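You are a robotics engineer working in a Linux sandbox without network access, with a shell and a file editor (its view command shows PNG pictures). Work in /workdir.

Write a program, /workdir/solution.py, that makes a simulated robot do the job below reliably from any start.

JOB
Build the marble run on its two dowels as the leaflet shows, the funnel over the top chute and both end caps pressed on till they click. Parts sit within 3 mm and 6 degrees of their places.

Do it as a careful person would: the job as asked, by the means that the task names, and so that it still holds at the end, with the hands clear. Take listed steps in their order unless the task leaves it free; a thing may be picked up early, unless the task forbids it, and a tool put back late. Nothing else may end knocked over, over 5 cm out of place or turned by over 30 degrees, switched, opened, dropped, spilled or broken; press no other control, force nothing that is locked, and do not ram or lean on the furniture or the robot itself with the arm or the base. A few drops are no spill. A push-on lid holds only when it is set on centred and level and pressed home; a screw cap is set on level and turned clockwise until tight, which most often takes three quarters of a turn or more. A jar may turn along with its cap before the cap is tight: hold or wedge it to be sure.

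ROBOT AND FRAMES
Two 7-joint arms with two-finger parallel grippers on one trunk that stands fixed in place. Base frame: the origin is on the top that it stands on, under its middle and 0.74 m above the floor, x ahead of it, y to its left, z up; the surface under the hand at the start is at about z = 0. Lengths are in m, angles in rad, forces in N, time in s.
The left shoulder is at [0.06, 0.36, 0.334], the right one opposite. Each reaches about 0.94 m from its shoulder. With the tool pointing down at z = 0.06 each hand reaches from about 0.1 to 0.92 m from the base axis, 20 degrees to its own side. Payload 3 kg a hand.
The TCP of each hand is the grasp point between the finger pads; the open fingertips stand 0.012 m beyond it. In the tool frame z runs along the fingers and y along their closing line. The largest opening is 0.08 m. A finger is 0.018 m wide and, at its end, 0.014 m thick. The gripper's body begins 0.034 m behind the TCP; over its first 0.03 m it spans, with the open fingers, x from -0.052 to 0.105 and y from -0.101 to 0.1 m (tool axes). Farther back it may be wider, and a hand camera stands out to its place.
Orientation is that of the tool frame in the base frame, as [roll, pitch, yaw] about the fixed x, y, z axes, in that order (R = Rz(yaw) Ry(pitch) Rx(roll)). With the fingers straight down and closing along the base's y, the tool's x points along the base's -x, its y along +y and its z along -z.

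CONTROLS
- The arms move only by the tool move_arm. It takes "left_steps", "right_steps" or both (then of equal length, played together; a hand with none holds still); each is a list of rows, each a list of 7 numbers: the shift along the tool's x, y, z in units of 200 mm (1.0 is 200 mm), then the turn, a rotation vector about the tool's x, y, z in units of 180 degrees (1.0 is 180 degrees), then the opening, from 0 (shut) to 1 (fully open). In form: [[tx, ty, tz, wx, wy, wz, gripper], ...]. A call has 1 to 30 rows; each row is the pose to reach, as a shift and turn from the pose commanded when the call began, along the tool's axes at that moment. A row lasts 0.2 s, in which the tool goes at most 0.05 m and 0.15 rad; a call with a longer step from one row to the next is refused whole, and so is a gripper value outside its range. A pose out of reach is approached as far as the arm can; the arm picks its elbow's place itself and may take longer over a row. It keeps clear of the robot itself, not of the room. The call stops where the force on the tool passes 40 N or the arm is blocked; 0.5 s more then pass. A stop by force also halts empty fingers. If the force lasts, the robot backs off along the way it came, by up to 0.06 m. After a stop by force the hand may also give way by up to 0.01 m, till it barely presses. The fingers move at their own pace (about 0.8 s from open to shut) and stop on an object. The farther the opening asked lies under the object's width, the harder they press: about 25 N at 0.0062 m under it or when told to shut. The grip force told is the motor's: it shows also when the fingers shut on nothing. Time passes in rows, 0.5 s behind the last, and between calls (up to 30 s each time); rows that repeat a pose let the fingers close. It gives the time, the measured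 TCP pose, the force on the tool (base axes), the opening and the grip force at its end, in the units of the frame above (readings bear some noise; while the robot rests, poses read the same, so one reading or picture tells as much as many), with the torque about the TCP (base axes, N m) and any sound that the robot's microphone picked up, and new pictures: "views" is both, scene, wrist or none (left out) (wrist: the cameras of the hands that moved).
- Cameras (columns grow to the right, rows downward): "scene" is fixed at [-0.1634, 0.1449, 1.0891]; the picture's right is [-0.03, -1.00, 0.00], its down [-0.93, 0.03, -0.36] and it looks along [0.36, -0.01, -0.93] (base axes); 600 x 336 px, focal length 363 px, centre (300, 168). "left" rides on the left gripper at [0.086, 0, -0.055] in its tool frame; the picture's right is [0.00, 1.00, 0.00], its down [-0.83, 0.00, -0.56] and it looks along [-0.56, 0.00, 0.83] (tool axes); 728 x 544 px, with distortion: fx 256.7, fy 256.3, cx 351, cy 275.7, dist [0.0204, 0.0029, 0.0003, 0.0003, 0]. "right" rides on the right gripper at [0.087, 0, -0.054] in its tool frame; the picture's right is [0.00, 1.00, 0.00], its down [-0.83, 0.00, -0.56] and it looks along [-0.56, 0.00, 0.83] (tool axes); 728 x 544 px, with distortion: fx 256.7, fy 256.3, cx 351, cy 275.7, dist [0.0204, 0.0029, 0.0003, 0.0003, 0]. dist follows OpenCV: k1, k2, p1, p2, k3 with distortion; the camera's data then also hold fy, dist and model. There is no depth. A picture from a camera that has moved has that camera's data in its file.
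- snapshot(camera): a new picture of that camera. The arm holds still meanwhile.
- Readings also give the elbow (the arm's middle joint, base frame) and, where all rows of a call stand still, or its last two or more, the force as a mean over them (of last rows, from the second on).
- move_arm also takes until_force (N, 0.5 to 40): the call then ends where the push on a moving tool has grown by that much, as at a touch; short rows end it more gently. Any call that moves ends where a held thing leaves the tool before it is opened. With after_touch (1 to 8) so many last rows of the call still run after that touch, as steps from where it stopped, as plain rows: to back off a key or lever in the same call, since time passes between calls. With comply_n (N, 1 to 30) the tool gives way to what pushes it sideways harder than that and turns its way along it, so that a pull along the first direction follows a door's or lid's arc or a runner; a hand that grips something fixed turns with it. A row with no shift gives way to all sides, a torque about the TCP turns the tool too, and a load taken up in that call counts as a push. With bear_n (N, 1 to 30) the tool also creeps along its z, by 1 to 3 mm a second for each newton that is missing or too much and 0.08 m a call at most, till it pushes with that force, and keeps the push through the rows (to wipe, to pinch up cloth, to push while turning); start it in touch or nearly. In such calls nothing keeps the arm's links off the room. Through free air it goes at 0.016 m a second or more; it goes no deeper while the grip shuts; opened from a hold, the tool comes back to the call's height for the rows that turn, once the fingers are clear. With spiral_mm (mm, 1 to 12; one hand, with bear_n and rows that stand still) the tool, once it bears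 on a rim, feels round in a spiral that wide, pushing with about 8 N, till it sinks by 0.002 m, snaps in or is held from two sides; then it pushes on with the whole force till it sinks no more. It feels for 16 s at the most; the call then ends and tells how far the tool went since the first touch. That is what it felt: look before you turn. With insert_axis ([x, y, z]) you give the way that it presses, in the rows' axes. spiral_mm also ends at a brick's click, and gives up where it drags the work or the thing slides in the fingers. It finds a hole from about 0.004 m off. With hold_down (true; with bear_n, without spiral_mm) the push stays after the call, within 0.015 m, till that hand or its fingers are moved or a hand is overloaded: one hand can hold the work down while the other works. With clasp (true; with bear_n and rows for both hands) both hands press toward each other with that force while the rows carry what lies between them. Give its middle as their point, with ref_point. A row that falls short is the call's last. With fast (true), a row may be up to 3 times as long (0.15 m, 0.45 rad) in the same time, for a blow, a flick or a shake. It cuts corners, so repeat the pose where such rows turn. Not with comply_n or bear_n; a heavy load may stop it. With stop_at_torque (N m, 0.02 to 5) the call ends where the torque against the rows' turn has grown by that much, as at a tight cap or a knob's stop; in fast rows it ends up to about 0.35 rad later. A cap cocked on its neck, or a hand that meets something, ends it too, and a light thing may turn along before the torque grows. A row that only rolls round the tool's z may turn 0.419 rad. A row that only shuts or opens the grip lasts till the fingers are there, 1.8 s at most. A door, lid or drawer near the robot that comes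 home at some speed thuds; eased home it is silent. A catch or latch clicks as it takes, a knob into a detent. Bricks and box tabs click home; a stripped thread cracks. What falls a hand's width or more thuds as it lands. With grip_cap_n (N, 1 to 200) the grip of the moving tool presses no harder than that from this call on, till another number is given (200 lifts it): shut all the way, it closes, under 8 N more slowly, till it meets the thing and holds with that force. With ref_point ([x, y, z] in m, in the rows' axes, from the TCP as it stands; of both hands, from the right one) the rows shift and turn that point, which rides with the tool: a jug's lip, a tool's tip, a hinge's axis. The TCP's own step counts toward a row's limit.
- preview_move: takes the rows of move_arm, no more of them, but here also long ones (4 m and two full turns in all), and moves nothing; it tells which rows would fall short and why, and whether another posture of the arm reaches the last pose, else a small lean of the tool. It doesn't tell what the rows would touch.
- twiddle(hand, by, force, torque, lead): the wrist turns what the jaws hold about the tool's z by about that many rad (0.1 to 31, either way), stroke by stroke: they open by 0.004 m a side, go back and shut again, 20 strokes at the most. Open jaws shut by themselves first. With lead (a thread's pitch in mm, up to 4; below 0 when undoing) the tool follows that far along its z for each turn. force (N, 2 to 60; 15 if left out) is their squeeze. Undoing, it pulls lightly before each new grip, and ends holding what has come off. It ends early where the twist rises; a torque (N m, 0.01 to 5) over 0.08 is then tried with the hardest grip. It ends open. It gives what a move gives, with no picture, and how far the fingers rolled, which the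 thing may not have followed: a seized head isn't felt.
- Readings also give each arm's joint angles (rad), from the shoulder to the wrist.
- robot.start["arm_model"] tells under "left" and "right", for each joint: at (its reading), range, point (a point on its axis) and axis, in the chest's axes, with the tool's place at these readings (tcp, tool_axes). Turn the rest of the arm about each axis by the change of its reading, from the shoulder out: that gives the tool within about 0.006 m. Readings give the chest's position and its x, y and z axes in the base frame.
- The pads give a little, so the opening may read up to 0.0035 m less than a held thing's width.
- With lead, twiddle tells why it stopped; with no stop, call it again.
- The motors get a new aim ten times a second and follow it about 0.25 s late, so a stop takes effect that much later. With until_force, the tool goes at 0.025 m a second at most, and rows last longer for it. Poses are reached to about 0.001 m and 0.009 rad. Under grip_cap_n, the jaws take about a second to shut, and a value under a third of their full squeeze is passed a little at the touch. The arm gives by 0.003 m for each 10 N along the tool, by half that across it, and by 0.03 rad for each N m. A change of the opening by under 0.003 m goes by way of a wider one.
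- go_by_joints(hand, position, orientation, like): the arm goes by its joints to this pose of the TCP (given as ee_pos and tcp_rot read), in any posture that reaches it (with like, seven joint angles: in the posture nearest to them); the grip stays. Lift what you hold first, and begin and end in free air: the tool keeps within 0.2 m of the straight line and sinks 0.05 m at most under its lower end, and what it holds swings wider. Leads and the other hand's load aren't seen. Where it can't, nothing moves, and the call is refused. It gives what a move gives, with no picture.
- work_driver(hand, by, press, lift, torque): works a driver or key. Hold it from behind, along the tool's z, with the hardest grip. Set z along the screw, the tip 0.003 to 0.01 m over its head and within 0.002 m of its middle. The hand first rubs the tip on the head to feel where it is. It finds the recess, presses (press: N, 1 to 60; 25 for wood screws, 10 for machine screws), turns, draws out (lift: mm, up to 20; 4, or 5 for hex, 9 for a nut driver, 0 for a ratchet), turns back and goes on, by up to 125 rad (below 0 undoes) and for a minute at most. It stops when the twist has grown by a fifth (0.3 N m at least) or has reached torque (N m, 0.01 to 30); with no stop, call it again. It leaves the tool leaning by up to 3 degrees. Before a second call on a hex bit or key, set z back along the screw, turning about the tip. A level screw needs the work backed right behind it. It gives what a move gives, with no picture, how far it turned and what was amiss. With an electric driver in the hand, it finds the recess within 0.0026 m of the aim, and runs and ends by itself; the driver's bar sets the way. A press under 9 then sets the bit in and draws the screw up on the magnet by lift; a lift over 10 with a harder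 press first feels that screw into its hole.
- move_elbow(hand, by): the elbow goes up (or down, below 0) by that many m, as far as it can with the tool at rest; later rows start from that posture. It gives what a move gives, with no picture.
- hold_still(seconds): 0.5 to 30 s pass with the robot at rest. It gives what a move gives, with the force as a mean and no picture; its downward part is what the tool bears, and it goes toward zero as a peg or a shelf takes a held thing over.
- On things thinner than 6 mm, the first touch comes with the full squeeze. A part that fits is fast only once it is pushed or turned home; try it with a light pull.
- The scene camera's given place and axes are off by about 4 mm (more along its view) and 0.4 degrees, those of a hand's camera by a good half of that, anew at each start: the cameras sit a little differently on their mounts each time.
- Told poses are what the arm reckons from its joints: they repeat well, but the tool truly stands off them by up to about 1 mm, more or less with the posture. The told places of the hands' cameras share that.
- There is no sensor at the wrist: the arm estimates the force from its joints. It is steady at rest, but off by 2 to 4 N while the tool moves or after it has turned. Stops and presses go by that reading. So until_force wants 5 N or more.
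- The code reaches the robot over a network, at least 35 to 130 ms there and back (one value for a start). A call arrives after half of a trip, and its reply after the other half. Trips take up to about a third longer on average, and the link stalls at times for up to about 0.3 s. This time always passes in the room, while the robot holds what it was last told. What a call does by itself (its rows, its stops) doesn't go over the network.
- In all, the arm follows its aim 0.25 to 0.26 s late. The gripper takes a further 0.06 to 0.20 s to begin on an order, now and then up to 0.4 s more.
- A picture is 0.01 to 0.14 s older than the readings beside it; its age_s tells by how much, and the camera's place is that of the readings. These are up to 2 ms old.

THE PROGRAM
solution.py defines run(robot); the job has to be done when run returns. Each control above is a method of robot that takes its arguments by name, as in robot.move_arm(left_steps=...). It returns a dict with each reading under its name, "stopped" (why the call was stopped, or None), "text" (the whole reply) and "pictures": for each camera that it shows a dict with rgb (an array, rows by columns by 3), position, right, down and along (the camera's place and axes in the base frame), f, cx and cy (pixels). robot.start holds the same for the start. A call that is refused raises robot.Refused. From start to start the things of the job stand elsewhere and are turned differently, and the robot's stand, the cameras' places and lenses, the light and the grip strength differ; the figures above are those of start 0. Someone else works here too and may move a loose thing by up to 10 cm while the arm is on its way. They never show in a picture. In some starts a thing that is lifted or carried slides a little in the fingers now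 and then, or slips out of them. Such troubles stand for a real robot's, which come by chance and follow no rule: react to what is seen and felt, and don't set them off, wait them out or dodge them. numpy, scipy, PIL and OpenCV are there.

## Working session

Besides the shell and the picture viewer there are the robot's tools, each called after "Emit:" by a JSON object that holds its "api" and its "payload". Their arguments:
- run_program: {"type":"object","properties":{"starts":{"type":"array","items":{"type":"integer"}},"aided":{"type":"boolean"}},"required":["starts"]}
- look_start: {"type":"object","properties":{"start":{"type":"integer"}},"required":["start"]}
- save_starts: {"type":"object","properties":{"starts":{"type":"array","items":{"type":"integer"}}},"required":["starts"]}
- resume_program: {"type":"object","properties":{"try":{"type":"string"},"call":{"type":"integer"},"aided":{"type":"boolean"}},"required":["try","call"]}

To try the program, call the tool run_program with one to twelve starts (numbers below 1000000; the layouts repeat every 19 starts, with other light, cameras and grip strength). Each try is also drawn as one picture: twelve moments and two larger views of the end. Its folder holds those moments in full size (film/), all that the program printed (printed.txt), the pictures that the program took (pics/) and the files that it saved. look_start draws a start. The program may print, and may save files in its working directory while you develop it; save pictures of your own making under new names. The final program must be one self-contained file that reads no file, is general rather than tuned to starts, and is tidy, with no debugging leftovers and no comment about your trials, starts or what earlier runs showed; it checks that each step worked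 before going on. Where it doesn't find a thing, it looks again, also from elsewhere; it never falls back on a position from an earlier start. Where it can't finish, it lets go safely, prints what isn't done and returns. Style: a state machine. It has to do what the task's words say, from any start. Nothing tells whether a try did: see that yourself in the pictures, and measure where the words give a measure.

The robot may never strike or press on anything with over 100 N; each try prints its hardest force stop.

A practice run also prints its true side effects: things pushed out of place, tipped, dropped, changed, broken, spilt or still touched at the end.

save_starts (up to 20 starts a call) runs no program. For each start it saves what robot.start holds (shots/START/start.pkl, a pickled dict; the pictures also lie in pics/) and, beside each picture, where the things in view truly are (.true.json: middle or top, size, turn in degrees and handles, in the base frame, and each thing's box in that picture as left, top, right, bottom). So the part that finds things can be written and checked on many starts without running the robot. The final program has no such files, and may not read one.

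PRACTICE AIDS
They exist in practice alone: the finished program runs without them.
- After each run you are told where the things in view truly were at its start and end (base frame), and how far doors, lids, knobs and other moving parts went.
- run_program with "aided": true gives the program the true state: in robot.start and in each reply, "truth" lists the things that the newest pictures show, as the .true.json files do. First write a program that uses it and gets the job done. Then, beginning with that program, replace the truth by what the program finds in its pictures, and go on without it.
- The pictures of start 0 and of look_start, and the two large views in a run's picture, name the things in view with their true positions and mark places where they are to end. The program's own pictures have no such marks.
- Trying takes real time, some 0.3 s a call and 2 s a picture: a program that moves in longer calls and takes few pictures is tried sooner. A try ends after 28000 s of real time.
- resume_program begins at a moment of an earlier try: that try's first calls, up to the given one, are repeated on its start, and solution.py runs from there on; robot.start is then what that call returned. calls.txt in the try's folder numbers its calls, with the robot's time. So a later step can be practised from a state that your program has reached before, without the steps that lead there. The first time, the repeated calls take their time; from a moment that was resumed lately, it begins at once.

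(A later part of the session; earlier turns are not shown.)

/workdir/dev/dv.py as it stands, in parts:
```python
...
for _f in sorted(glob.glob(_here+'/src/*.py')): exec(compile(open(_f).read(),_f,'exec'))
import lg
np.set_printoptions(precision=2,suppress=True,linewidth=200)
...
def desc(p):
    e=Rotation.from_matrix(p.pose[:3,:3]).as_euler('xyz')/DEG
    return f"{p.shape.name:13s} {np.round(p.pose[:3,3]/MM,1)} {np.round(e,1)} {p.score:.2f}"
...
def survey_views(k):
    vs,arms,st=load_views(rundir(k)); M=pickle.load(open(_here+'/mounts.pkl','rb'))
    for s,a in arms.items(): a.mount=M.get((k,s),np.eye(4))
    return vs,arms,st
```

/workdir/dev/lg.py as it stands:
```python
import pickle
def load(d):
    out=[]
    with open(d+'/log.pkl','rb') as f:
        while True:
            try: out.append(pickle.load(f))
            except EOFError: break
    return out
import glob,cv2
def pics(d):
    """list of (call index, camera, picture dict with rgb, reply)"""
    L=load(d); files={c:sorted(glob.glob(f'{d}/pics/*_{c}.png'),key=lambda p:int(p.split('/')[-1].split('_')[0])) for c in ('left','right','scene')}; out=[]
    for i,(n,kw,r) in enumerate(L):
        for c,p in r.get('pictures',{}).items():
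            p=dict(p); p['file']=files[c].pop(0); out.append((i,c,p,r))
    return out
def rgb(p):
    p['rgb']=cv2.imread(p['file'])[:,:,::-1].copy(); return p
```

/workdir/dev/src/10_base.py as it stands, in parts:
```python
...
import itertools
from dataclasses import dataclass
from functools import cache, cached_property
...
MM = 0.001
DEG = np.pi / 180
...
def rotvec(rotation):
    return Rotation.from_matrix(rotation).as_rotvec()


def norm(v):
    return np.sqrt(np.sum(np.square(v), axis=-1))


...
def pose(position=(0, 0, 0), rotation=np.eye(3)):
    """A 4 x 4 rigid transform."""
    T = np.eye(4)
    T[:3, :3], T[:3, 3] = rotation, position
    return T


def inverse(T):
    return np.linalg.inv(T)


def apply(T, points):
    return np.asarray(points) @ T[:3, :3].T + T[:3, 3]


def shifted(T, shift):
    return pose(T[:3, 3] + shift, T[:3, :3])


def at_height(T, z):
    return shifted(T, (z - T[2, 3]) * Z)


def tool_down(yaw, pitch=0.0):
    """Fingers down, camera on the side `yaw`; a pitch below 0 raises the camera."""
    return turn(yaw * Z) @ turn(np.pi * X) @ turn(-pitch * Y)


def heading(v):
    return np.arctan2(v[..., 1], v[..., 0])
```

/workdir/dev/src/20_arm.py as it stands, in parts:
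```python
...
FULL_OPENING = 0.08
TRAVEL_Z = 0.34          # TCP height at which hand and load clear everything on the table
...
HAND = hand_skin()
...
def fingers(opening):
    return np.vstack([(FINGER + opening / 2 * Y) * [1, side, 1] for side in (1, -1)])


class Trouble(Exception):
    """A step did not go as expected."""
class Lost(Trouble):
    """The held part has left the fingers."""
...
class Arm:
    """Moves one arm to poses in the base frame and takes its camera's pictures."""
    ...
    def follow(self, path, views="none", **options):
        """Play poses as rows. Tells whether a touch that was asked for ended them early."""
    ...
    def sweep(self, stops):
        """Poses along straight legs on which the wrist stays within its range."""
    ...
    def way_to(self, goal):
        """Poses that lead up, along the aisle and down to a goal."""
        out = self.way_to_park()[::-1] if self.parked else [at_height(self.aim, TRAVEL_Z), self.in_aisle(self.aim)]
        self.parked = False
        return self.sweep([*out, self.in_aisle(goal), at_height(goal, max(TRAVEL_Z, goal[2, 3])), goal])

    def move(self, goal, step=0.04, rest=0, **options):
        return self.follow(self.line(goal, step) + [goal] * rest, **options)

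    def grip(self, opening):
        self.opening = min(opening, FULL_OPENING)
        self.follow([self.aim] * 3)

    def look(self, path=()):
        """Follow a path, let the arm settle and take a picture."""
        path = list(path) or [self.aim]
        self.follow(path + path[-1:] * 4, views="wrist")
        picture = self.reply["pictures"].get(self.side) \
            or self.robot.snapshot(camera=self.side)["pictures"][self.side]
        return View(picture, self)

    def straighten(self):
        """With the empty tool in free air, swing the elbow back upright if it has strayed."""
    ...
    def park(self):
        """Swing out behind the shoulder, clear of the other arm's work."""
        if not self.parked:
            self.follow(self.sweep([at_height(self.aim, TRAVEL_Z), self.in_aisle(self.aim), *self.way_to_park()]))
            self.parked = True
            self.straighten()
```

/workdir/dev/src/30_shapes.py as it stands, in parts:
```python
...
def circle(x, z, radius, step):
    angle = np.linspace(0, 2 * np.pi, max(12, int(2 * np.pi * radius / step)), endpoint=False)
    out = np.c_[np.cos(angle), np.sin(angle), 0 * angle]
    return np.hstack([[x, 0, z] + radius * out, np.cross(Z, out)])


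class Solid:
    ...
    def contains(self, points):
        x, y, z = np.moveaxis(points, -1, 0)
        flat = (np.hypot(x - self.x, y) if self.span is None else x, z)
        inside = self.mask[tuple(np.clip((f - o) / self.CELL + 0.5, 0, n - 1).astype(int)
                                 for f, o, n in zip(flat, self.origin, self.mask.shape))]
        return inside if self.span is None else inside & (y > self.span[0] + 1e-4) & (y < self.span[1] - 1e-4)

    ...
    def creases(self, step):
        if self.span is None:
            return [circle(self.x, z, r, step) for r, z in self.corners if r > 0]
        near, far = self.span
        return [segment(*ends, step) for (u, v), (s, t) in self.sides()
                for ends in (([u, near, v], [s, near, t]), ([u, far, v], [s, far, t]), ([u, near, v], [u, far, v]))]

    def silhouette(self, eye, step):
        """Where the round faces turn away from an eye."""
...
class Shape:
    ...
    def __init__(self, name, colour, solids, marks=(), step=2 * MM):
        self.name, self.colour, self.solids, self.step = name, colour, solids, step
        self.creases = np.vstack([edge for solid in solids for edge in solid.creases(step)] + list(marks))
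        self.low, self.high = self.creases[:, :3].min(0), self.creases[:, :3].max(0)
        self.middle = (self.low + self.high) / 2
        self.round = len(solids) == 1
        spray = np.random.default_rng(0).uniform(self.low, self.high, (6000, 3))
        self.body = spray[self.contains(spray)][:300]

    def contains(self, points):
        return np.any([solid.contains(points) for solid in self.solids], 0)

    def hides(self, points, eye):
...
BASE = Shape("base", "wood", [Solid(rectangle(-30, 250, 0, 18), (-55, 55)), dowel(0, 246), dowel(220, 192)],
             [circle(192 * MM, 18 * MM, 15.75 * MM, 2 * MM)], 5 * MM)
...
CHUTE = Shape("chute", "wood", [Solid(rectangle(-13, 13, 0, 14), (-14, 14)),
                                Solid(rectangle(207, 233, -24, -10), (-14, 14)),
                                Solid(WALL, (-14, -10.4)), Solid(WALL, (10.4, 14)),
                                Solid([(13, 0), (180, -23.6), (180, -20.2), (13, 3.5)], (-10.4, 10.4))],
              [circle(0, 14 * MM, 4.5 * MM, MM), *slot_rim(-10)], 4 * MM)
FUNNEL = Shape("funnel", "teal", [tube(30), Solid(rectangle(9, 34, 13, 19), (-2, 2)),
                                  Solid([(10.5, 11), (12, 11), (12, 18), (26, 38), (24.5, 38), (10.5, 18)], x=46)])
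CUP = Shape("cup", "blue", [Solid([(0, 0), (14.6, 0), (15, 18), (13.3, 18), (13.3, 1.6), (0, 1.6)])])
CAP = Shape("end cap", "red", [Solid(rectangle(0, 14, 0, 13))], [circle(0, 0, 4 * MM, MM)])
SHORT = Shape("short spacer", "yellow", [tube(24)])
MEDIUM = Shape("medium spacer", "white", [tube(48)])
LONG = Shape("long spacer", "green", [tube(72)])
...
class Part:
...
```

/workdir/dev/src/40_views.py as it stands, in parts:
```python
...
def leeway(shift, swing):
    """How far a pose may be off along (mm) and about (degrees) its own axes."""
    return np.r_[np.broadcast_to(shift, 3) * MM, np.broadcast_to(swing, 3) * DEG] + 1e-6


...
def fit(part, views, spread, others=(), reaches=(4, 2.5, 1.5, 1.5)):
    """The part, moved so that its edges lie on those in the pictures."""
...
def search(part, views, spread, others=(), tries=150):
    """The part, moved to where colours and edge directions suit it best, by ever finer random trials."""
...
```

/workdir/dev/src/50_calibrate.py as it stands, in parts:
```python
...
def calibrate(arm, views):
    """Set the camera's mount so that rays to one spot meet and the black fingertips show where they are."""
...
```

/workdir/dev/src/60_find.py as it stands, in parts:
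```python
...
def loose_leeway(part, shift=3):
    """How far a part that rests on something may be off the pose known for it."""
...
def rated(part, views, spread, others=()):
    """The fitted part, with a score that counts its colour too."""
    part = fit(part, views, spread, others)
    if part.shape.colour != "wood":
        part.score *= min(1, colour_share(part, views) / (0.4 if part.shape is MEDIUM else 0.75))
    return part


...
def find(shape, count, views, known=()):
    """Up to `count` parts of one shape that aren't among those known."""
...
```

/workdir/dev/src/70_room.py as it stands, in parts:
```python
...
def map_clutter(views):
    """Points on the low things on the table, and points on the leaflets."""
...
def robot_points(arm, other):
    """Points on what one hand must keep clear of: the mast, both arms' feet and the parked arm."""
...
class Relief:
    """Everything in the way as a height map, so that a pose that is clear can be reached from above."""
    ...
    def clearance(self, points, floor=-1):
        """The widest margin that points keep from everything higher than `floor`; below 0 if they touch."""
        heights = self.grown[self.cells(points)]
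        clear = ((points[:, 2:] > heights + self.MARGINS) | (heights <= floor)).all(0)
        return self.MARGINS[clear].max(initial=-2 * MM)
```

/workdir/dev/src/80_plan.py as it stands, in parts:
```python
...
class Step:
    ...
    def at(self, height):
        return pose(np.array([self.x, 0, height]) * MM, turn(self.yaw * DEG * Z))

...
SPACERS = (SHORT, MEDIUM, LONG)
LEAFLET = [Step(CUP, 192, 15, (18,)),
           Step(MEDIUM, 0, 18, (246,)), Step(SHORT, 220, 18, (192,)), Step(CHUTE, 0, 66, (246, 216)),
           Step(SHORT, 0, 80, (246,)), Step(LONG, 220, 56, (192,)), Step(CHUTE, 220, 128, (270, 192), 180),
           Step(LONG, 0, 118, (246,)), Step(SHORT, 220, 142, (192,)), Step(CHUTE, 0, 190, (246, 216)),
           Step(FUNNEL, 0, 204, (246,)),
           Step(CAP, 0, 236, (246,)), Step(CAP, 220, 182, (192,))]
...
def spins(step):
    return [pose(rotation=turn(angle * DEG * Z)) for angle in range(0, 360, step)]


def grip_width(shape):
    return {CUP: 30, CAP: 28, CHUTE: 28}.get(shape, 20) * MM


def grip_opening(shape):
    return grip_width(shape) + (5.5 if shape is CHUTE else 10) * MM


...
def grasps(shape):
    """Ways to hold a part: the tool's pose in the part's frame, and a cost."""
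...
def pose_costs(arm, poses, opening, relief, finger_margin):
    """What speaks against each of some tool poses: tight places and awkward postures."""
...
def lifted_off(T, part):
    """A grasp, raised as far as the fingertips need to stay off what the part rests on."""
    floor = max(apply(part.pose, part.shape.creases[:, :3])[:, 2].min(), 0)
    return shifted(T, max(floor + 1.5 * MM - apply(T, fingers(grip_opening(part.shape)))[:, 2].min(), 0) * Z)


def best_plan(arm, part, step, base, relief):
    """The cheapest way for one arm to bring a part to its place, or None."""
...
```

```bash
cd /workdir/dev; cat > src/90_machine.py <<'E'


# ------------------------------------------------------------------ the state machine

# From where each hand looks over the table: x, y (m), yaw and pitch (degrees).
LOOKOUTS = {"right": [(0.48, 0.06, 190, -15), (0.29, 0.10, 200, -25), (0.22, -0.05, 180, -20), (0.44, -0.06, 290, -10),
                      (0.31, -0.18, 250, -25), (0.44, -0.18, 170, -25), (0.50, -0.38, 180, -12), (0.37, -0.38, 150, -25)],
            "left": [(0.30, 0.66, 200, -25), (0.46, 0.63, 180, -20), (0.36, 0.50, 180, -28), (0.49, 0.40, 170, -15),
                     (0.47, 0.20, 120, -10), (0.37, 0.28, 70, -5), (0.29, 0.16, 180, -25)]}
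TOUCH = 6               # N


class Builder:
    """Each state is a method that returns the next state."""

    def __init__(self, robot):
        self.robot = robot
        self.arms = [Arm(robot, "left"), Arm(robot, "right")]
        self.base = self.clutter = self.plan = self.held = None
        self.loose, self.done = [], 0

    @property
    def step(self):
        return LEAFLET[self.done]

    @property
    def stack(self):
        return [Part(step.shape, self.base.pose @ step.at(step.seat)) for step in LEAFLET[:self.done]]

    def other(self, arm):
        return self.arms[arm is self.arms[0]]

    def relief(self, arm, without=None):
        parts = [part for part in [self.base, *self.stack, *self.loose] if part is not without]
        return Relief(np.vstack([self.clutter, robot_points(arm, self.other(arm)),
                                 *(apply(part.pose, part.shape.skin) for part in parts)]), self.base)

    def begin(self):
        for arm in self.arms:       # back from under the window sill
            arm.move(shifted(arm.aim, min(0.5 - arm.aim[0, 3], 0) * X))
        return self.survey

    def survey(self):
        views = []
        for arm in sorted(self.arms, key=lambda arm: arm.parked):
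            self.other(arm).park()
            arm.opening = FULL_OPENING
            spots = [pose([x, y, TRAVEL_Z], tool_down(yaw * DEG, pitch * DEG)) for x, y, yaw, pitch in LOOKOUTS[arm.side]]
            own = [arm.look(arm.sweep([T]) if count else arm.way_to(T)) for count, T in enumerate(spots)]
            if self.base is None:
                calibrate(arm, own)
            views += own
        self.take_stock(views)
        return self.choose

    def take_stock(self, views):
        self.base = find(BASE, 1, views)[0]
        low, leaflets = map_clutter(views)
        self.loose = []
        for shape, count in Counter(step.shape for step in LEAFLET[self.done:]).items():
            self.loose += find(shape, count, views, self.stack)
        parts = cKDTree(np.vstack([apply(part.pose, part.shape.skin) for part in [self.base, *self.stack, *self.loose]]))
        self.clutter = np.vstack([low[parts.query(low)[0] > 9 * MM], leaflets])
        for part in [self.base] + self.loose: note("found", part)  # dev

    def choose(self):
        plans = [best_plan(arm, part, self.step, self.base, self.relief(arm, part))
                 for part in self.loose if part.shape is self.step.shape for arm in self.arms]
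        plans = [plan for plan in plans if plan]
        if not plans:
            raise Trouble(f"no way to take the {self.step.shape.name}")
        self.plan = min(plans, key=lambda plan: plan.cost + 0.4 * plan.arm.parked)
        note("STEP", self.done, self.plan)  # dev
        return self.approach

    def approach(self):
        plan, arm = self.plan, self.plan.arm
        self.other(arm).park()
        arm.opening = grip_opening(plan.part.shape) + 20 * MM
        arm.follow(arm.way_to(at_height(plan.pick, TRAVEL_Z)))
        arm.straighten()
        view = arm.look(arm.line(at_height(plan.pick, max(plan.pick[2, 3] + 0.05, 0.1))))
        others = [part for part in self.loose if part is not plan.part and norm(part.middle - plan.part.middle) < 0.15]
        seen = rated(plan.part, [view], loose_leeway(plan.part) * [1, 1, 0.25, 0.5, 0.5, 1], others)
        note("close", seen, (seen.middle - plan.part.middle) / MM)  # dev
        if seen.score < 0.35 or norm(seen.middle - plan.part.middle) > 5 * MM:
            raise Trouble(f"the {seen.shape.name} is not where it was")
        plan.pick[:2, 3] += (seen.middle - plan.part.middle)[:2]
        plan.part.pose = seen.pose
        return self.grasp

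    def grasp(self):
        plan, arm, shape = self.plan, self.plan.arm, self.step.shape
        arm.opening = grip_opening(shape)
        arm.move(shifted(plan.pick, 0.028 * Z), step=0.015, rest=3)
        if arm.move(plan.pick, step=0.004, rest=2, until_force=TOUCH):
            note("touch on the way down", (arm.pose - plan.pick)[:3, 3] / MM)  # dev
        note("at pick", (arm.pose - plan.pick)[:3, 3] / MM, arm.width / MM)  # dev
        arm.grip(0)
        note("grip", arm.width / MM, arm.reply[arm.side + "_force"])  # dev
        held = inverse(arm.pose) @ plan.part.pose
        self.held = shifted(held, -held[1, 3] * Y * (shape is not CHUTE))
        self.check_hold()
        arm.move(shifted(arm.aim, 0.03 * Z), step=0.008)
        return self.carry

    def check_hold(self):
        if abs(self.plan.arm.width - grip_width(self.step.shape) + MM) > 3.5 * MM:
            raise Lost(f"the {self.step.shape.name} is not in the fingers")

    def tool_at(self, height):
        """The tool's pose that has the held part over its place at a height."""
        return self.base.pose @ self.step.at(height) @ self.plan.spin @ inverse(self.held)

    def carry(self):
        arm, shape = self.plan.arm, self.step.shape
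        over = self.tool_at(self.step.entries[0] + 14)
        aside = np.cross(Z, over[:3, 1]) * -0.025 if shape.round else over[:3, 1] * 0.035
        view = arm.look(arm.way_to(shifted(over, 0.02 * Z if shape is CUP else aside)))
        self.check_hold()
        expected = Part(shape, view.tool @ self.held)
        spread = leeway((4, 0.7, 4), (0.7, 6, 0 if shape.round else 0.7 if shape is CHUTE else 5))
        part = fit(search(expected, [view], spread), [view], spread * [1, 1, 1, 1, 0.3, 1])
        change = inverse(expected.pose) @ part.pose  # dev
        note("in hand", part, change[:3, 3] / MM, rotvec(change[:3, :3]) / DEG, arm.width / MM)  # dev
        self.held = inverse(view.tool) @ part.pose
        base = fit(self.base, [view], leeway((3, 3, 0.5), (0.1, 0.1, 1)), [part, *self.stack])
        note("base", base, (base.pose - self.base.pose)[:3, 3] / MM)  # dev
        self.base = base
        return self.insert

    def insert(self):
        arm, step = self.plan.arm, self.step
        for entry in step.entries:
            arm.move(self.tool_at(entry + 10), step=0.012)
            arm.move(self.tool_at(entry + 4), step=0.006, rest=3)
            touched = arm.move(self.tool_at(max(entry - 7, step.release)), step=0.0015, until_force=TOUCH)
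            note("entry", touched, (arm.pose - arm.aim)[:3, 3] / MM, arm.reply[arm.side + "_force"])  # dev
            if touched and step.shape not in (CUP, CAP):
                raise Trouble("missed")
        deeper = {CAP: 12}.get(step.shape, 0 if step.shape in SPACERS else 1)
        touched = arm.move(self.tool_at(step.release - deeper), step=0.001 if step.shape is CAP else 0.005,
                           until_force=35 if step.shape is CAP else TOUCH)
        note("down", touched, (arm.pose - self.tool_at(step.release))[:3, 3] / MM, arm.reply[arm.side + "_force"])  # dev
        arm.grip(grip_opening(step.shape) + 6 * MM)
        return self.verify

    def verify(self):
        arm, step = self.plan.arm, self.step
        view = arm.look(arm.line(shifted(arm.aim, 0.04 * Z)))
        expected = Part(step.shape, self.base.pose @ step.at(step.seat))
        part = rated(expected, [view], leeway(2, (1, 1, 0 if step.shape.round else 2)), self.stack)
        note("verify", part, (part.pose - expected.pose)[:3, 3] / MM)  # dev
        self.loose.remove(self.plan.part)
        self.done += 1
        return self.choose if self.done < len(LEAFLET) else self.finish

    def finish(self):
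        self.plan.arm.park()


def run(robot):
    builder = Builder(robot)
    state = builder.begin
    while state:
        state = state()
E
sed -i 's/^from dataclasses/from collections import Counter\nfrom dataclasses/' src/10_base.py
python - <<'E'
s=open('src/30_shapes.py').read()
s=s.replace('''        self.body = spray[self.contains(spray)][:300]
''','''        self.body = spray[self.contains(spray)][:300]
        self.skin = np.vstack([self.body] + [edge[:, :3] for solid in solids for edge in solid.creases(1.5 * MM)]
                              + [line[:, :3] for solid in solids for eye in circle(0, 0, 1, 1)[:6, :3]
                                 for line in solid.silhouette(eye, 2 * MM)])
''')
open('src/30_shapes.py','w').write(s)
E
cat > notes.py <<'E'


# ---- development notes
_KIND = {'catch cup': CUP, 'short spacer': SHORT, 'medium spacer': MEDIUM, 'long spacer': LONG, 'marble chute': CHUTE, 'marble funnel': FUNNEL, 'red end cap': CAP, 'marble run base': BASE}
REC = None
def _tool(T):
    yaw = heading(T[:3, 1]) + np.pi / 2
    return f"{np.round(T[:3, 3] / MM).astype(int)} yaw {yaw / DEG % 360:.0f} pitch {-rotvec(tool_down(yaw).T @ T[:3, :3])[1] / DEG:.0f}"
def _say(a):
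    if isinstance(a, Part):
        e = Rotation.from_matrix(a.pose[:3, :3]).as_euler('xyz') / DEG
        s = f"{a.shape.name} {np.round(a.middle / MM, 1)} {np.round(e, 1)} sc {a.score:.2f}"
        T = [t for t in (REC and REC.truth or []) if _KIND.get(t['name']) is a.shape]
        if T:
            t = min(T, key=lambda t: norm(t['centre'] - a.middle)); s += f" <err {np.round((a.middle - t['centre']) / MM, 1)} y{t['yaw']:.0f} t{t['tilt']}>"
        return s
    if isinstance(a, Plan):
        return f"{a.arm.side} {a.part.shape.name} cost {a.cost:.1f} pick {_tool(a.pick)} grasp {_tool(inverse(a.part.pose) @ a.pick)} spin {heading(a.spin[:3, 0]) / DEG:.0f}"
    return f"{a:.2f}" if isinstance(a, float) else str(a)
def note(*a): print(f"[{REC.n if REC else ''}]", *map(_say, a), flush=True)
E
sed -i "s|^import lg$|exec(open(_here+'/notes.py').read())\nimport lg|" dv.py
cat > t11.py <<'E'
from dv import *
import sys
class R: pass
def offline(k):
    vs,arms,st=survey_views(k); r=R(); r.start=st; b=Builder(r); b.take_stock(vs); return b
_note=note
for k in map(int,sys.argv[1:]):
    note=lambda *a:None; b=offline(k); note=_note
    while b.done<13:
        t=time.time(); b.choose(); b.loose.remove(min(b.loose,key=lambda p:norm(p.middle-b.plan.part.middle))); b.done+=1; print(round(time.time()-t,1),end=' ')
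E
python t11.py 17
```

```text
[] found base [365.3  45.6 123.3] [ -0.   0. -90.] sc 0.64
[] found cup [488.7 107.   10.2] [ 0.1 -0.  -0. ] sc 0.61
[] found medium spacer [460.4  58.4  24.9] [ 0.1 -0.3 -0. ] sc 0.71
[] found short spacer [458.  -75.3  12.5] [ 0.  -0.2 -0. ] sc 0.74
[] found short spacer [ 289.4 -219.7   15.5] [-0. -0.  0.] sc 0.71
[] found short spacer [ 195.9 -224.4   16.3] [-0.1 -0.2  0. ] sc 0.66
[] found chute [329.6 316.9  35. ] [  -0.8    0.1 -175.9] sc 0.59
[] found chute [326.3 364.7  35.3] [  -0.3    0.1 -176. ] sc 0.58
[] found chute [332.6 268.7  34.1] [  -0.4    0.1 -176. ] sc 0.57
[] found long spacer [ 507.1 -244.9   35.7] [ 0.  -0.1 -0. ] sc 0.85
[] found long spacer [267.5 131.9  36.1] [-0.3  0.2 -0. ] sc 0.82
[] found funnel [219.4 -29.9  14.3] [  5.2  13.7 -79.5] sc 0.58
[] found end cap [ 275.3 -109.6    6.6] [-0.1 -0.1  0. ] sc 0.78
[] found end cap [468.5   2.6   7.2] [-0.  0. -0.] sc 0.76Traceback (most recent call last):
  File "/workdir/dev/t11.py", line 10, in <module>
    t=time.time(); b.choose(); b.loose.remove(min(b.loose,key=lambda p:norm(p.middle-b.plan.part.middle))); b.done+=1; print(round(time.time()-t,1),end=' ')
                   ~~~~~~~~^^
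  File "/workdir/dev/src/90_machine.py", line 71, in choose
    raise Trouble(f"no way to take the {self.step.shape.name}")
dv.Trouble: no way to take the cup
```

```bash
cd /workdir/dev; cat >> dv.py <<'E'
def why(b,part=None):
    step=b.step; shape=step.shape
    for part in [part] if part else [p for p in b.loose if p.shape is shape]:
      for arm in b.arms:
        rel=b.relief(arm,part); turns=spins(15) if shape.round else [np.eye(4)]; o=''
        for G,c in grasps(shape):
            P=[lifted_off(T,part) for s in turns for T in [part.pose@s@G] if T[2,2]<-.45 and abs(T[2,1])<.4]
            if not P: continue
            Q=b.base.pose@step.at(step.release)@np.array(turns)@G; op=grip_opening(shape)
            o+=f"\n  {_tool(G)}: pick {pose_costs(arm,np.array(P),op,rel,0).min():.1f} ({max(rel.clearance(apply(T,HAND)) for T in P)*1000:.0f},{max(rel.clearance(apply(T,fingers(op)),0) for T in P)*1000:.0f}) place {pose_costs(arm,Q,op,rel,-.002).min():.1f} ({max(rel.clearance(apply(T,HAND)) for T in Q)*1000:.0f})"
        print(arm.side,desc(part),o)
def relief_pic(rel):
    H=rel.grown[::-1,::-1,0]; im=cv2.applyColorMap(np.clip(H*2000+10,0,255).astype(np.uint8),cv2.COLORMAP_TURBO); im[H==0]=0; return im
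E
sed -i 's/^for k in map/if __name__=="__main__":\n  for k in map/' t11.py
python -c "
from t11 import *
import dv; dv.note=lambda *a:None
b=offline(17); b.arms=b.arms; why(b); cv2.imwrite('/tmp/a.png',cv2.resize(relief_pic(b.relief(b.arms[1])),None,fx=1.5,fy=1.5,interpolation=0))" | tail -12
```

```text
  [ 0  0 20] yaw 0 pitch -60: pick inf (-2,6) place inf (2)
  [ 0  0 20] yaw 0 pitch -45: pick inf (-2,6) place 7.3 (6)
  [ 0  0 20] yaw 0 pitch -35: pick inf (-2,10) place 8.0 (10)
  [ 0  0 20] yaw 0 pitch -27: pick inf (0,14) place inf (6)
  [ 0  0 20] yaw 0 pitch -20: pick 9.8 (4,14) place inf (6)
  [ 0  0 20] yaw 0 pitch -10: pick inf (2,14) place inf (-2)
  [ 0  0 20] yaw 0 pitch -0: pick inf (6,14) place inf (-2)
  [ 0  0 20] yaw 0 pitch 10: pick inf (2,14) place inf (-2)
  [ 0  0 20] yaw 0 pitch 20: pick inf (2,14) place inf (0)
  [ 0  0 20] yaw 0 pitch 30: pick inf (-2,10) place inf (2)
  [ 0  0 20] yaw 0 pitch 45: pick inf (-2,6) place inf (0)
  [ 0  0 20] yaw 0 pitch 60: pick inf (-2,6) place inf (-2)
```

View /tmp/a.png

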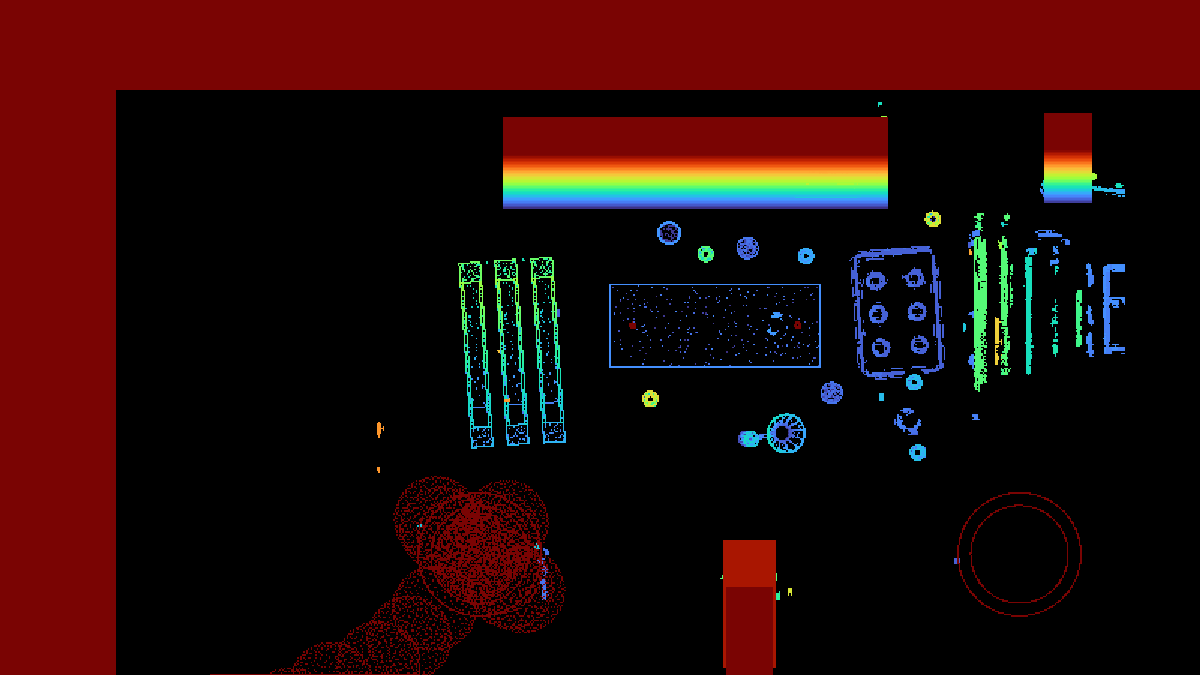

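```bash
cd /workdir/dev; ls -la . src; wc -l src/*.py
```

```text
.:
total 212
drwxr-xr-x 3 agent agent  4096 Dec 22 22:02 .
drwxr-xr-x 7 agent agent  4096 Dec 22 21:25 ..
-rw-r--r-- 1 agent agent 18056 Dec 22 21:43 all_layouts.txt
-rw-r--r-- 1 agent agent  1870 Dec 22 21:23 ba.py
-rw-r--r-- 1 agent agent  4822 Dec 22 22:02 dv.py
-rw-r--r-- 1 agent agent   716 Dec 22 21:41 exp_room.py
-rw-r--r-- 1 agent agent  1092 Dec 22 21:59 exp_survey.py
-rw-r--r-- 1 agent agent  1328 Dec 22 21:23 fix005.npy
-rw-r--r-- 1 agent agent   254 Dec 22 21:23 g0.py
-rw-r--r-- 1 agent agent   578 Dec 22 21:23 g1.py
-rw-r--r-- 1 agent agent   476 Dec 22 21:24 g2.py
-rw-r--r-- 1 agent agent  1569 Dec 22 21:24 g3.py
-rw-r--r-- 1 agent agent   796 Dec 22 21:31 g4.py
-rw-r--r-- 1 agent agent   210 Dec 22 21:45 g5.py
-rw-r--r-- 1 agent agent 57173 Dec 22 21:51 layouts.pkl
-rw-r--r-- 1 agent agent   692 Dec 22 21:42 lg.py
-rw-r--r-- 1 agent agent  2086 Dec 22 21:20 mini.py
-rw-r--r-- 1 agent agent  5943 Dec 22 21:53 mounts.pkl
-rw-r--r-- 1 agent agent  1234 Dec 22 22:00 notes.py
-rw-r--r-- 1 agent agent  1392 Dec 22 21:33 rec.py
drwxr-xr-x 2 agent agent  4096 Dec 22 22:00 src
-rw-r--r-- 1 agent agent  1259 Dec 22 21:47 t1.py
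-rw-r--r-- 1 agent agent   550 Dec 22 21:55 t10.py
-rw-r--r-- 1 agent agent   452 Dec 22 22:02 t11.py
-rw-r--r-- 1 agent agent  1068 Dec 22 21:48 t2.py
-rw-r--r-- 1 agent agent  1224 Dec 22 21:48 t3.py
-rw-r--r-- 1 agent agent   940 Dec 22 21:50 t4.py
-rw-r--r-- 1 agent agent   866 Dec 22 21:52 t5.py
-rw-r--r-- 1 agent agent  1513 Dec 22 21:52 t6.py
-rw-r--r-- 1 agent agent  1574 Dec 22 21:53 t7.py
-rw-r--r-- 1 agent agent  1717 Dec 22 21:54 t8.py
-rw-r--r-- 1 agent agent   711 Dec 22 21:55 t9.py
-rw-r--r-- 1 agent agent  2547 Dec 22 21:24 vw.py

src:
total 80
drwxr-xr-x 2 agent agent  4096 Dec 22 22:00 .
drwxr-xr-x 3 agent agent  4096 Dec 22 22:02 ..
-rw-r--r-- 1 agent agent  1452 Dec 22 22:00 10_base.py
-rw-r--r-- 1 agent agent 11652 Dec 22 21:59 20_arm.py
-rw-r--r-- 1 agent agent  6581 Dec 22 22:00 30_shapes.py
-rw-r--r-- 1 agent agent 10507 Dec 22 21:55 40_views.py
-rw-r--r-- 1 agent agent  2697 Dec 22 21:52 50_calibrate.py
-rw-r--r-- 1 agent agent  7688 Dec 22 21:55 60_find.py
-rw-r--r-- 1 agent agent  4373 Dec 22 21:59 70_room.py
-rw-r--r-- 1 agent agent  6037 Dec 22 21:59 80_plan.py
-rw-r--r-- 1 agent agent  8162 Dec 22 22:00 90_machine.py
   70 src/10_base.py
  239 src/20_arm.py
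  136 src/30_shapes.py
  201 src/40_views.py
   50 src/50_calibrate.py
  168 src/60_find.py
   80 src/70_room.py
  125 src/80_plan.py
  166 src/90_machine.py
 1235 total
```

```bash
cd /workdir/dev; cat src/10_base.py src/20_arm.py
```

```text
import copy
import itertools
from collections import Counter
from dataclasses import dataclass
from functools import cache, cached_property

import cv2
import numpy as np
from scipy import ndimage
from scipy.optimize import least_squares
from scipy.spatial import cKDTree
from scipy.spatial.transform import Rotation

MM = 0.001
DEG = np.pi / 180
X, Y, Z = np.eye(3)


# ------------------------------------------------------------------ geometry

def turn(rotvec):
    return Rotation.from_rotvec(rotvec).as_matrix()


def rotvec(rotation):
    return Rotation.from_matrix(rotation).as_rotvec()


def norm(v):
    return np.sqrt(np.sum(np.square(v), axis=-1))


def unit(v):
    return v / (norm(v)[..., None] + 1e-12)


def wrap(angle):
    return (angle + np.pi) % (2 * np.pi) - np.pi


def pose(position=(0, 0, 0), rotation=np.eye(3)):
    """A 4 x 4 rigid transform."""
    T = np.eye(4)
    T[:3, :3], T[:3, 3] = rotation, position
    return T


def inverse(T):
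    return np.linalg.inv(T)


def apply(T, points):
    return np.asarray(points) @ T[:3, :3].T + T[:3, 3]


def shifted(T, shift):
    return pose(T[:3, 3] + shift, T[:3, :3])


def at_height(T, z):
    return shifted(T, (z - T[2, 3]) * Z)


def tool_down(yaw, pitch=0.0):
    """Fingers down, camera on the side `yaw`; a pitch below 0 raises the camera."""
    return turn(yaw * Z) @ turn(np.pi * X) @ turn(-pitch * Y)


def heading(v):
    return np.arctan2(v[..., 1], v[..., 0])
# ------------------------------------------------------------------ the arms

FULL_OPENING = 0.08
TRAVEL_Z = 0.34          # TCP height at which hand and load clear everything on the table
AISLE = (0.36, 0.46)     # range of x in which a hand at that height may turn freely
LINK_RADIUS = 0.056


def box_skin(low, high, step=6):
    """Points on the faces of a box given in mm."""
    ticks = [np.linspace(a, b, int(np.ceil((b - a) / step)) + 1) for a, b in zip(low, high)]
    points = np.stack(np.meshgrid(*ticks), -1).reshape(-1, 3)
    return points[((points == low) | (points == high)).any(1)] * MM


def hand_skin():
    """Points on the palm, the wrist and the camera, in the tool frame."""
    palm = box_skin((-20, -103, -104), (20, 103, -34), 7)
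    palm[:, 0] *= 1 + np.clip(-9.5 * (palm[:, 2] + 34 * MM), 0, 0.6 - 3.5 * np.abs(palm[:, 1]))
    wrist = np.array([(45 * np.cos(a), 45 * np.sin(a), z) for a in np.arange(36) * 10 * DEG
                      for z in (-104, -115, -130, -150, -175, -200, -230, -260, -290)]) * MM
    camera = box_skin((-13, -13, -13), (13, 13, 13)) @ turn(34 * DEG * Y) + np.array([92.5, 0, -65]) * MM
    stalk = box_skin((0, -5, -5), (65, 5, 5)) @ turn(21 * DEG * Y) + np.array([25, 0, -95]) * MM
    return np.vstack([palm, wrist, camera, stalk, box_skin((-54, -16, -81), (-30, 16, -44)),
                      box_skin((-33, -89, -136), (33, 89, -102), 12)])


HAND = hand_skin()
FINGER = box_skin((-9.5, 0, -34), (9.5, 14, 12), 4)
FINGER[:, 1] *= np.interp(FINGER[:, 2] / MM, (-34, -5), (1.9, 1))


def fingers(opening):
    return np.vstack([(FINGER + opening / 2 * Y) * [1, side, 1] for side in (1, -1)])


class Trouble(Exception):
    """A step did not go as expected."""


class Lost(Trouble):
    """The held part has left the fingers."""


class Chain:
    """Kinematics and shape of one arm; the methods work on stacks of postures."""

    def __init__(self, start, side):
        model = start["arm_model"][side]
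        chest = pose(start["chest position"], np.transpose(start["chest axes"]))
        self.at = np.array(model["at"])
        self.low, self.high = np.transpose(model["range"])
        self.points = apply(chest, model["point"])
        self.axes = unit(np.array(model["axis"]) @ chest[:3, :3].T)
        self.tool = chest @ pose(model["tcp"], turn(rotvec(np.transpose(model["tool_axes"]))))
        self.shoulder = self.points[0]
        self.sense = np.sign(self.axes[0, 2])       # the two arms mirror each other

    def forward(self, q):
        """Tool poses, and each joint's point and axis."""
        R, t = np.tile(np.eye(3), (len(q), 1, 1)), np.zeros((len(q), 3))
        points, axes = [], []
        for i, (point, axis) in enumerate(zip(self.points, self.axes)):
            points.append(R @ point + t)
            axes.append(R @ axis)
            R = R @ turn((q[:, i] - self.at[i])[:, None] * axis)
            t = points[-1] - R @ point
        T = np.tile(np.eye(4), (len(q), 1, 1))
        T[:, :3, :3], T[:, :3, 3] = R, t
        return T @ self.tool, np.stack(points, 1), np.stack(axes, 1)

    def polar(self, T):
        """Bearing and distance from the shoulder, and the wrist's turn within its range."""
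        out = T[..., :3, 3] - self.shoulder
        middle = -self.sense * (self.low[6] + self.high[6]) / 2
        twist = heading(T[..., :3, 1]) - np.pi / 2 - heading(out)
        return heading(out), norm(out[..., :2]), wrap(twist - middle) + middle

    def solve(self, T, q=None):
        """Postures for tool poses, with the elbow upright if no first guess is given.

        Also tells which of the poses are in reach."""
        pull = 0.5 if q is None else 0.0
        if q is None:
            bearing, distance, twist = self.polar(T)
            q = np.tile([0, 0, 0, 2.3, 0, 0.7, 0], (len(T), 1))
            q[:, 0], q[:, 1], q[:, 6] = self.sense * bearing, 2 * (distance - 0.45), -self.sense * twist
        low, high = self.low + 0.03, self.high - 0.03
        low[3] = 0.7
        q = np.clip(q, low, high)
        for round_ in range(22):
            now, points, axes = self.forward(q)
            error = np.hstack([T[:, :3, 3] - now[:, :3, 3],
                               0.3 * rotvec(T[:, :3, :3] @ now[:, :3, :3].transpose(0, 2, 1))])
            J = np.concatenate([np.cross(axes, now[:, None, :3, 3] - points), 0.3 * axes], 2)
            free = np.ones_like(q)
            for _ in range(2):
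                wish = -pull * (round_ < 14) * q * free * [0, 0, 1, 0, 0, 0, 0]
                Jf = J * free[..., None]
                rest = error - np.einsum("nij,ni->nj", Jf, wish)
                gain = np.linalg.solve(Jf.transpose(0, 2, 1) @ Jf + 1e-4 * np.eye(6), rest[..., None])
                step = wish + (Jf @ gain)[..., 0]
                free = free * ~((q >= high) & (step > 0) | (q <= low) & (step < 0))
            q = np.clip(q + step / np.maximum(1, np.abs(step).max(1, keepdims=True) / 0.4), low, high)
        return q, norm(error) < 0.3 * MM

    def links(self, q):
        """Middles of the balls that wrap the links, from the shoulder to the wrist."""
        _, joints, axes = self.forward(q)
        shoulder, upper, elbow, wrist = (joints[:, i] for i in (1, 2, 3, 5))
        inward, back = self.sense * axes[:, 5], -self.sense * axes[:, 4]
        return np.stack([shoulder + s * axes[:, 1] for s in (-0.075, -0.035, 0, 0.035, 0.075)]
                        + [shoulder + s * (upper - shoulder) for s in (0.25, 0.5, 0.75)]
                        + [elbow + s * axes[:, 3] for s in (-0.06, 0, 0.06)]
                        + [wrist + b * back + s * inward for b, s in
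                           ((0.33, 0), (0.27, 0), (0.21, 0.01), (0.14, 0.04), (0.07, 0.06), (0, 0.075), (0, 0.04), (0, 0))]
                        + [(wrist + joints[:, 6]) / 2], 1)


class Arm:
    """Moves one arm to poses in the base frame and takes its camera's pictures."""

    def __init__(self, robot, side):
        self.robot, self.side = robot, side
        self.chain = Chain(robot.start, side)
        self.reply = robot.start
        self.aim = self.pose
        self.opening = FULL_OPENING
        self.mount = np.eye(4)      # the camera's true pose in its told frame
        self.parked = False

    @property
    def pose(self):
        rotation = Rotation.from_euler("xyz", self.reply[self.side + "_tcp_rot"])
        return pose(self.reply[self.side + "_ee_pos"], rotation.as_matrix())

    @property
    def joints(self):
        return np.array(self.reply[self.side + "_joint angles"])

    @property
    def width(self):
        return self.reply[self.side + "_gripper_width"]

    def follow(self, path, views="none", **options):
        """Play poses as rows. Tells whether a touch that was asked for ended them early."""
        path = list(path)
        while path:
            batch, path = path[:30], path[30:]
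            steps = [inverse(self.aim) @ T for T in batch]
            rows = [np.r_[S[:3, 3] / 0.2, rotvec(S[:3, :3]) / np.pi, self.opening / FULL_OPENING].tolist()
                    for S in steps]
            self.reply = self.robot.move_arm(**{self.side + "_steps": rows},
                                             views="none" if path else views, **options)
            stopped, short = self.reply["stopped"], "out of reach" in self.reply["text"]
            if stopped and "as much as was asked" in stopped:
                line = unit(batch[-1][:3, 3] - self.aim[:3, 3])
                self.aim = shifted(self.aim, line * (line @ (self.pose - self.aim)[:3, 3]))
                return True
            self.aim = self.pose if stopped or short or "bear_n" in options else batch[-1]
            if stopped or short:
                raise Trouble(stopped or f"the {self.side} hand fell short of its pose")
        return False

    def line(self, goal, step=0.04, start=None):
        """Poses along the straight way to a goal."""
        start = self.aim if start is None else start
        shift, swing = goal[:3, 3] - start[:3, 3], rotvec(goal[:3, :3] @ start[:3, :3].T)
        count = int(max(norm(shift) / step, norm(swing) / 0.13)) + 1
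        return [pose(start[:3, 3] + s * shift, turn(s * swing) @ start[:3, :3])
                for s in np.arange(1, count + 1) / count]

    def sweep(self, stops):
        """Poses along straight legs on which the wrist stays within its range."""
        states = []
        for T in [self.aim, *stops]:
            bearing, _, twist = self.chain.polar(T)
            states.append(np.r_[T[:3, 3], twist, rotvec(tool_down(bearing + twist + np.pi).T @ T[:3, :3])])
        path = [self.aim]
        for a, b in zip(states, states[1:]):
            for *place, twist, x, y, z in np.linspace(a, b, int(max(norm((b - a)[:3]) / 0.04,
                                                                    norm((b - a)[3:]) / 0.13)) + 2)[1:]:
                step = self.upright(place, twist) @ pose(rotation=turn([x, y, z]))
                path += self.line(step, 0.045, path[-1]) if np.abs(step - path[-1]).max() > 1e-6 else []
        return path[1:]

    def upright(self, place, twist):
        return pose(place, tool_down(heading(place - self.chain.shoulder) + twist + np.pi))

    def in_aisle(self, T):
        return self.upright(np.array([np.clip(T[0, 3], *AISLE), T[1, 3], TRAVEL_Z]), self.chain.polar(T)[2])

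    def way_to_park(self):
        """Stops that lead from in front of the shoulder round its outer side."""
        return [at_height(self.upright(self.chain.shoulder + turn(-self.chain.sense * bearing * DEG * Z) @ X * out, 0),
                          TRAVEL_Z) for bearing, out in ((0, 0.37), (35, 0.37), (70, 0.37), (105, 0.38), (140, 0.47))]

    def way_to(self, goal):
        """Poses that lead up, along the aisle and down to a goal."""
        out = self.way_to_park()[::-1] if self.parked else [at_height(self.aim, TRAVEL_Z), self.in_aisle(self.aim)]
        self.parked = False
        return self.sweep([*out, self.in_aisle(goal), at_height(goal, max(TRAVEL_Z, goal[2, 3])), goal])

    def move(self, goal, step=0.04, rest=0, **options):
        return self.follow(self.line(goal, step) + [goal] * rest, **options)

    def grip(self, opening):
        self.opening = min(opening, FULL_OPENING)
        self.follow([self.aim] * 3)

    def look(self, path=()):
        """Follow a path, let the arm settle and take a picture."""
        path = list(path) or [self.aim]
        self.follow(path + path[-1:] * 4, views="wrist")
        picture = self.reply["pictures"].get(self.side) \
            or self.robot.snapshot(camera=self.side)["pictures"][self.side]
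        return View(picture, self)

    def straighten(self):
        """With the empty tool in free air, swing the elbow back upright if it has strayed."""
        joints = self.chain.solve(self.aim[None])[0][0]
        if np.abs(self.joints - joints).max() < 0.25:
            return
        angles = Rotation.from_matrix(self.aim[:3, :3]).as_euler("xyz")
        try:
            self.reply = self.robot.go_by_joints(hand=self.side, position=self.aim[:3, 3].tolist(),
                                                 orientation=angles.tolist(), like=joints.tolist())
        except self.robot.Refused:
            return
        if self.reply["stopped"]:
            self.aim = self.pose
            raise Trouble(self.reply["stopped"])

    def park(self):
        """Swing out behind the shoulder, clear of the other arm's work."""
        if not self.parked:
            self.follow(self.sweep([at_height(self.aim, TRAVEL_Z), self.in_aisle(self.aim), *self.way_to_park()]))
            self.parked = True
            self.straighten()
```

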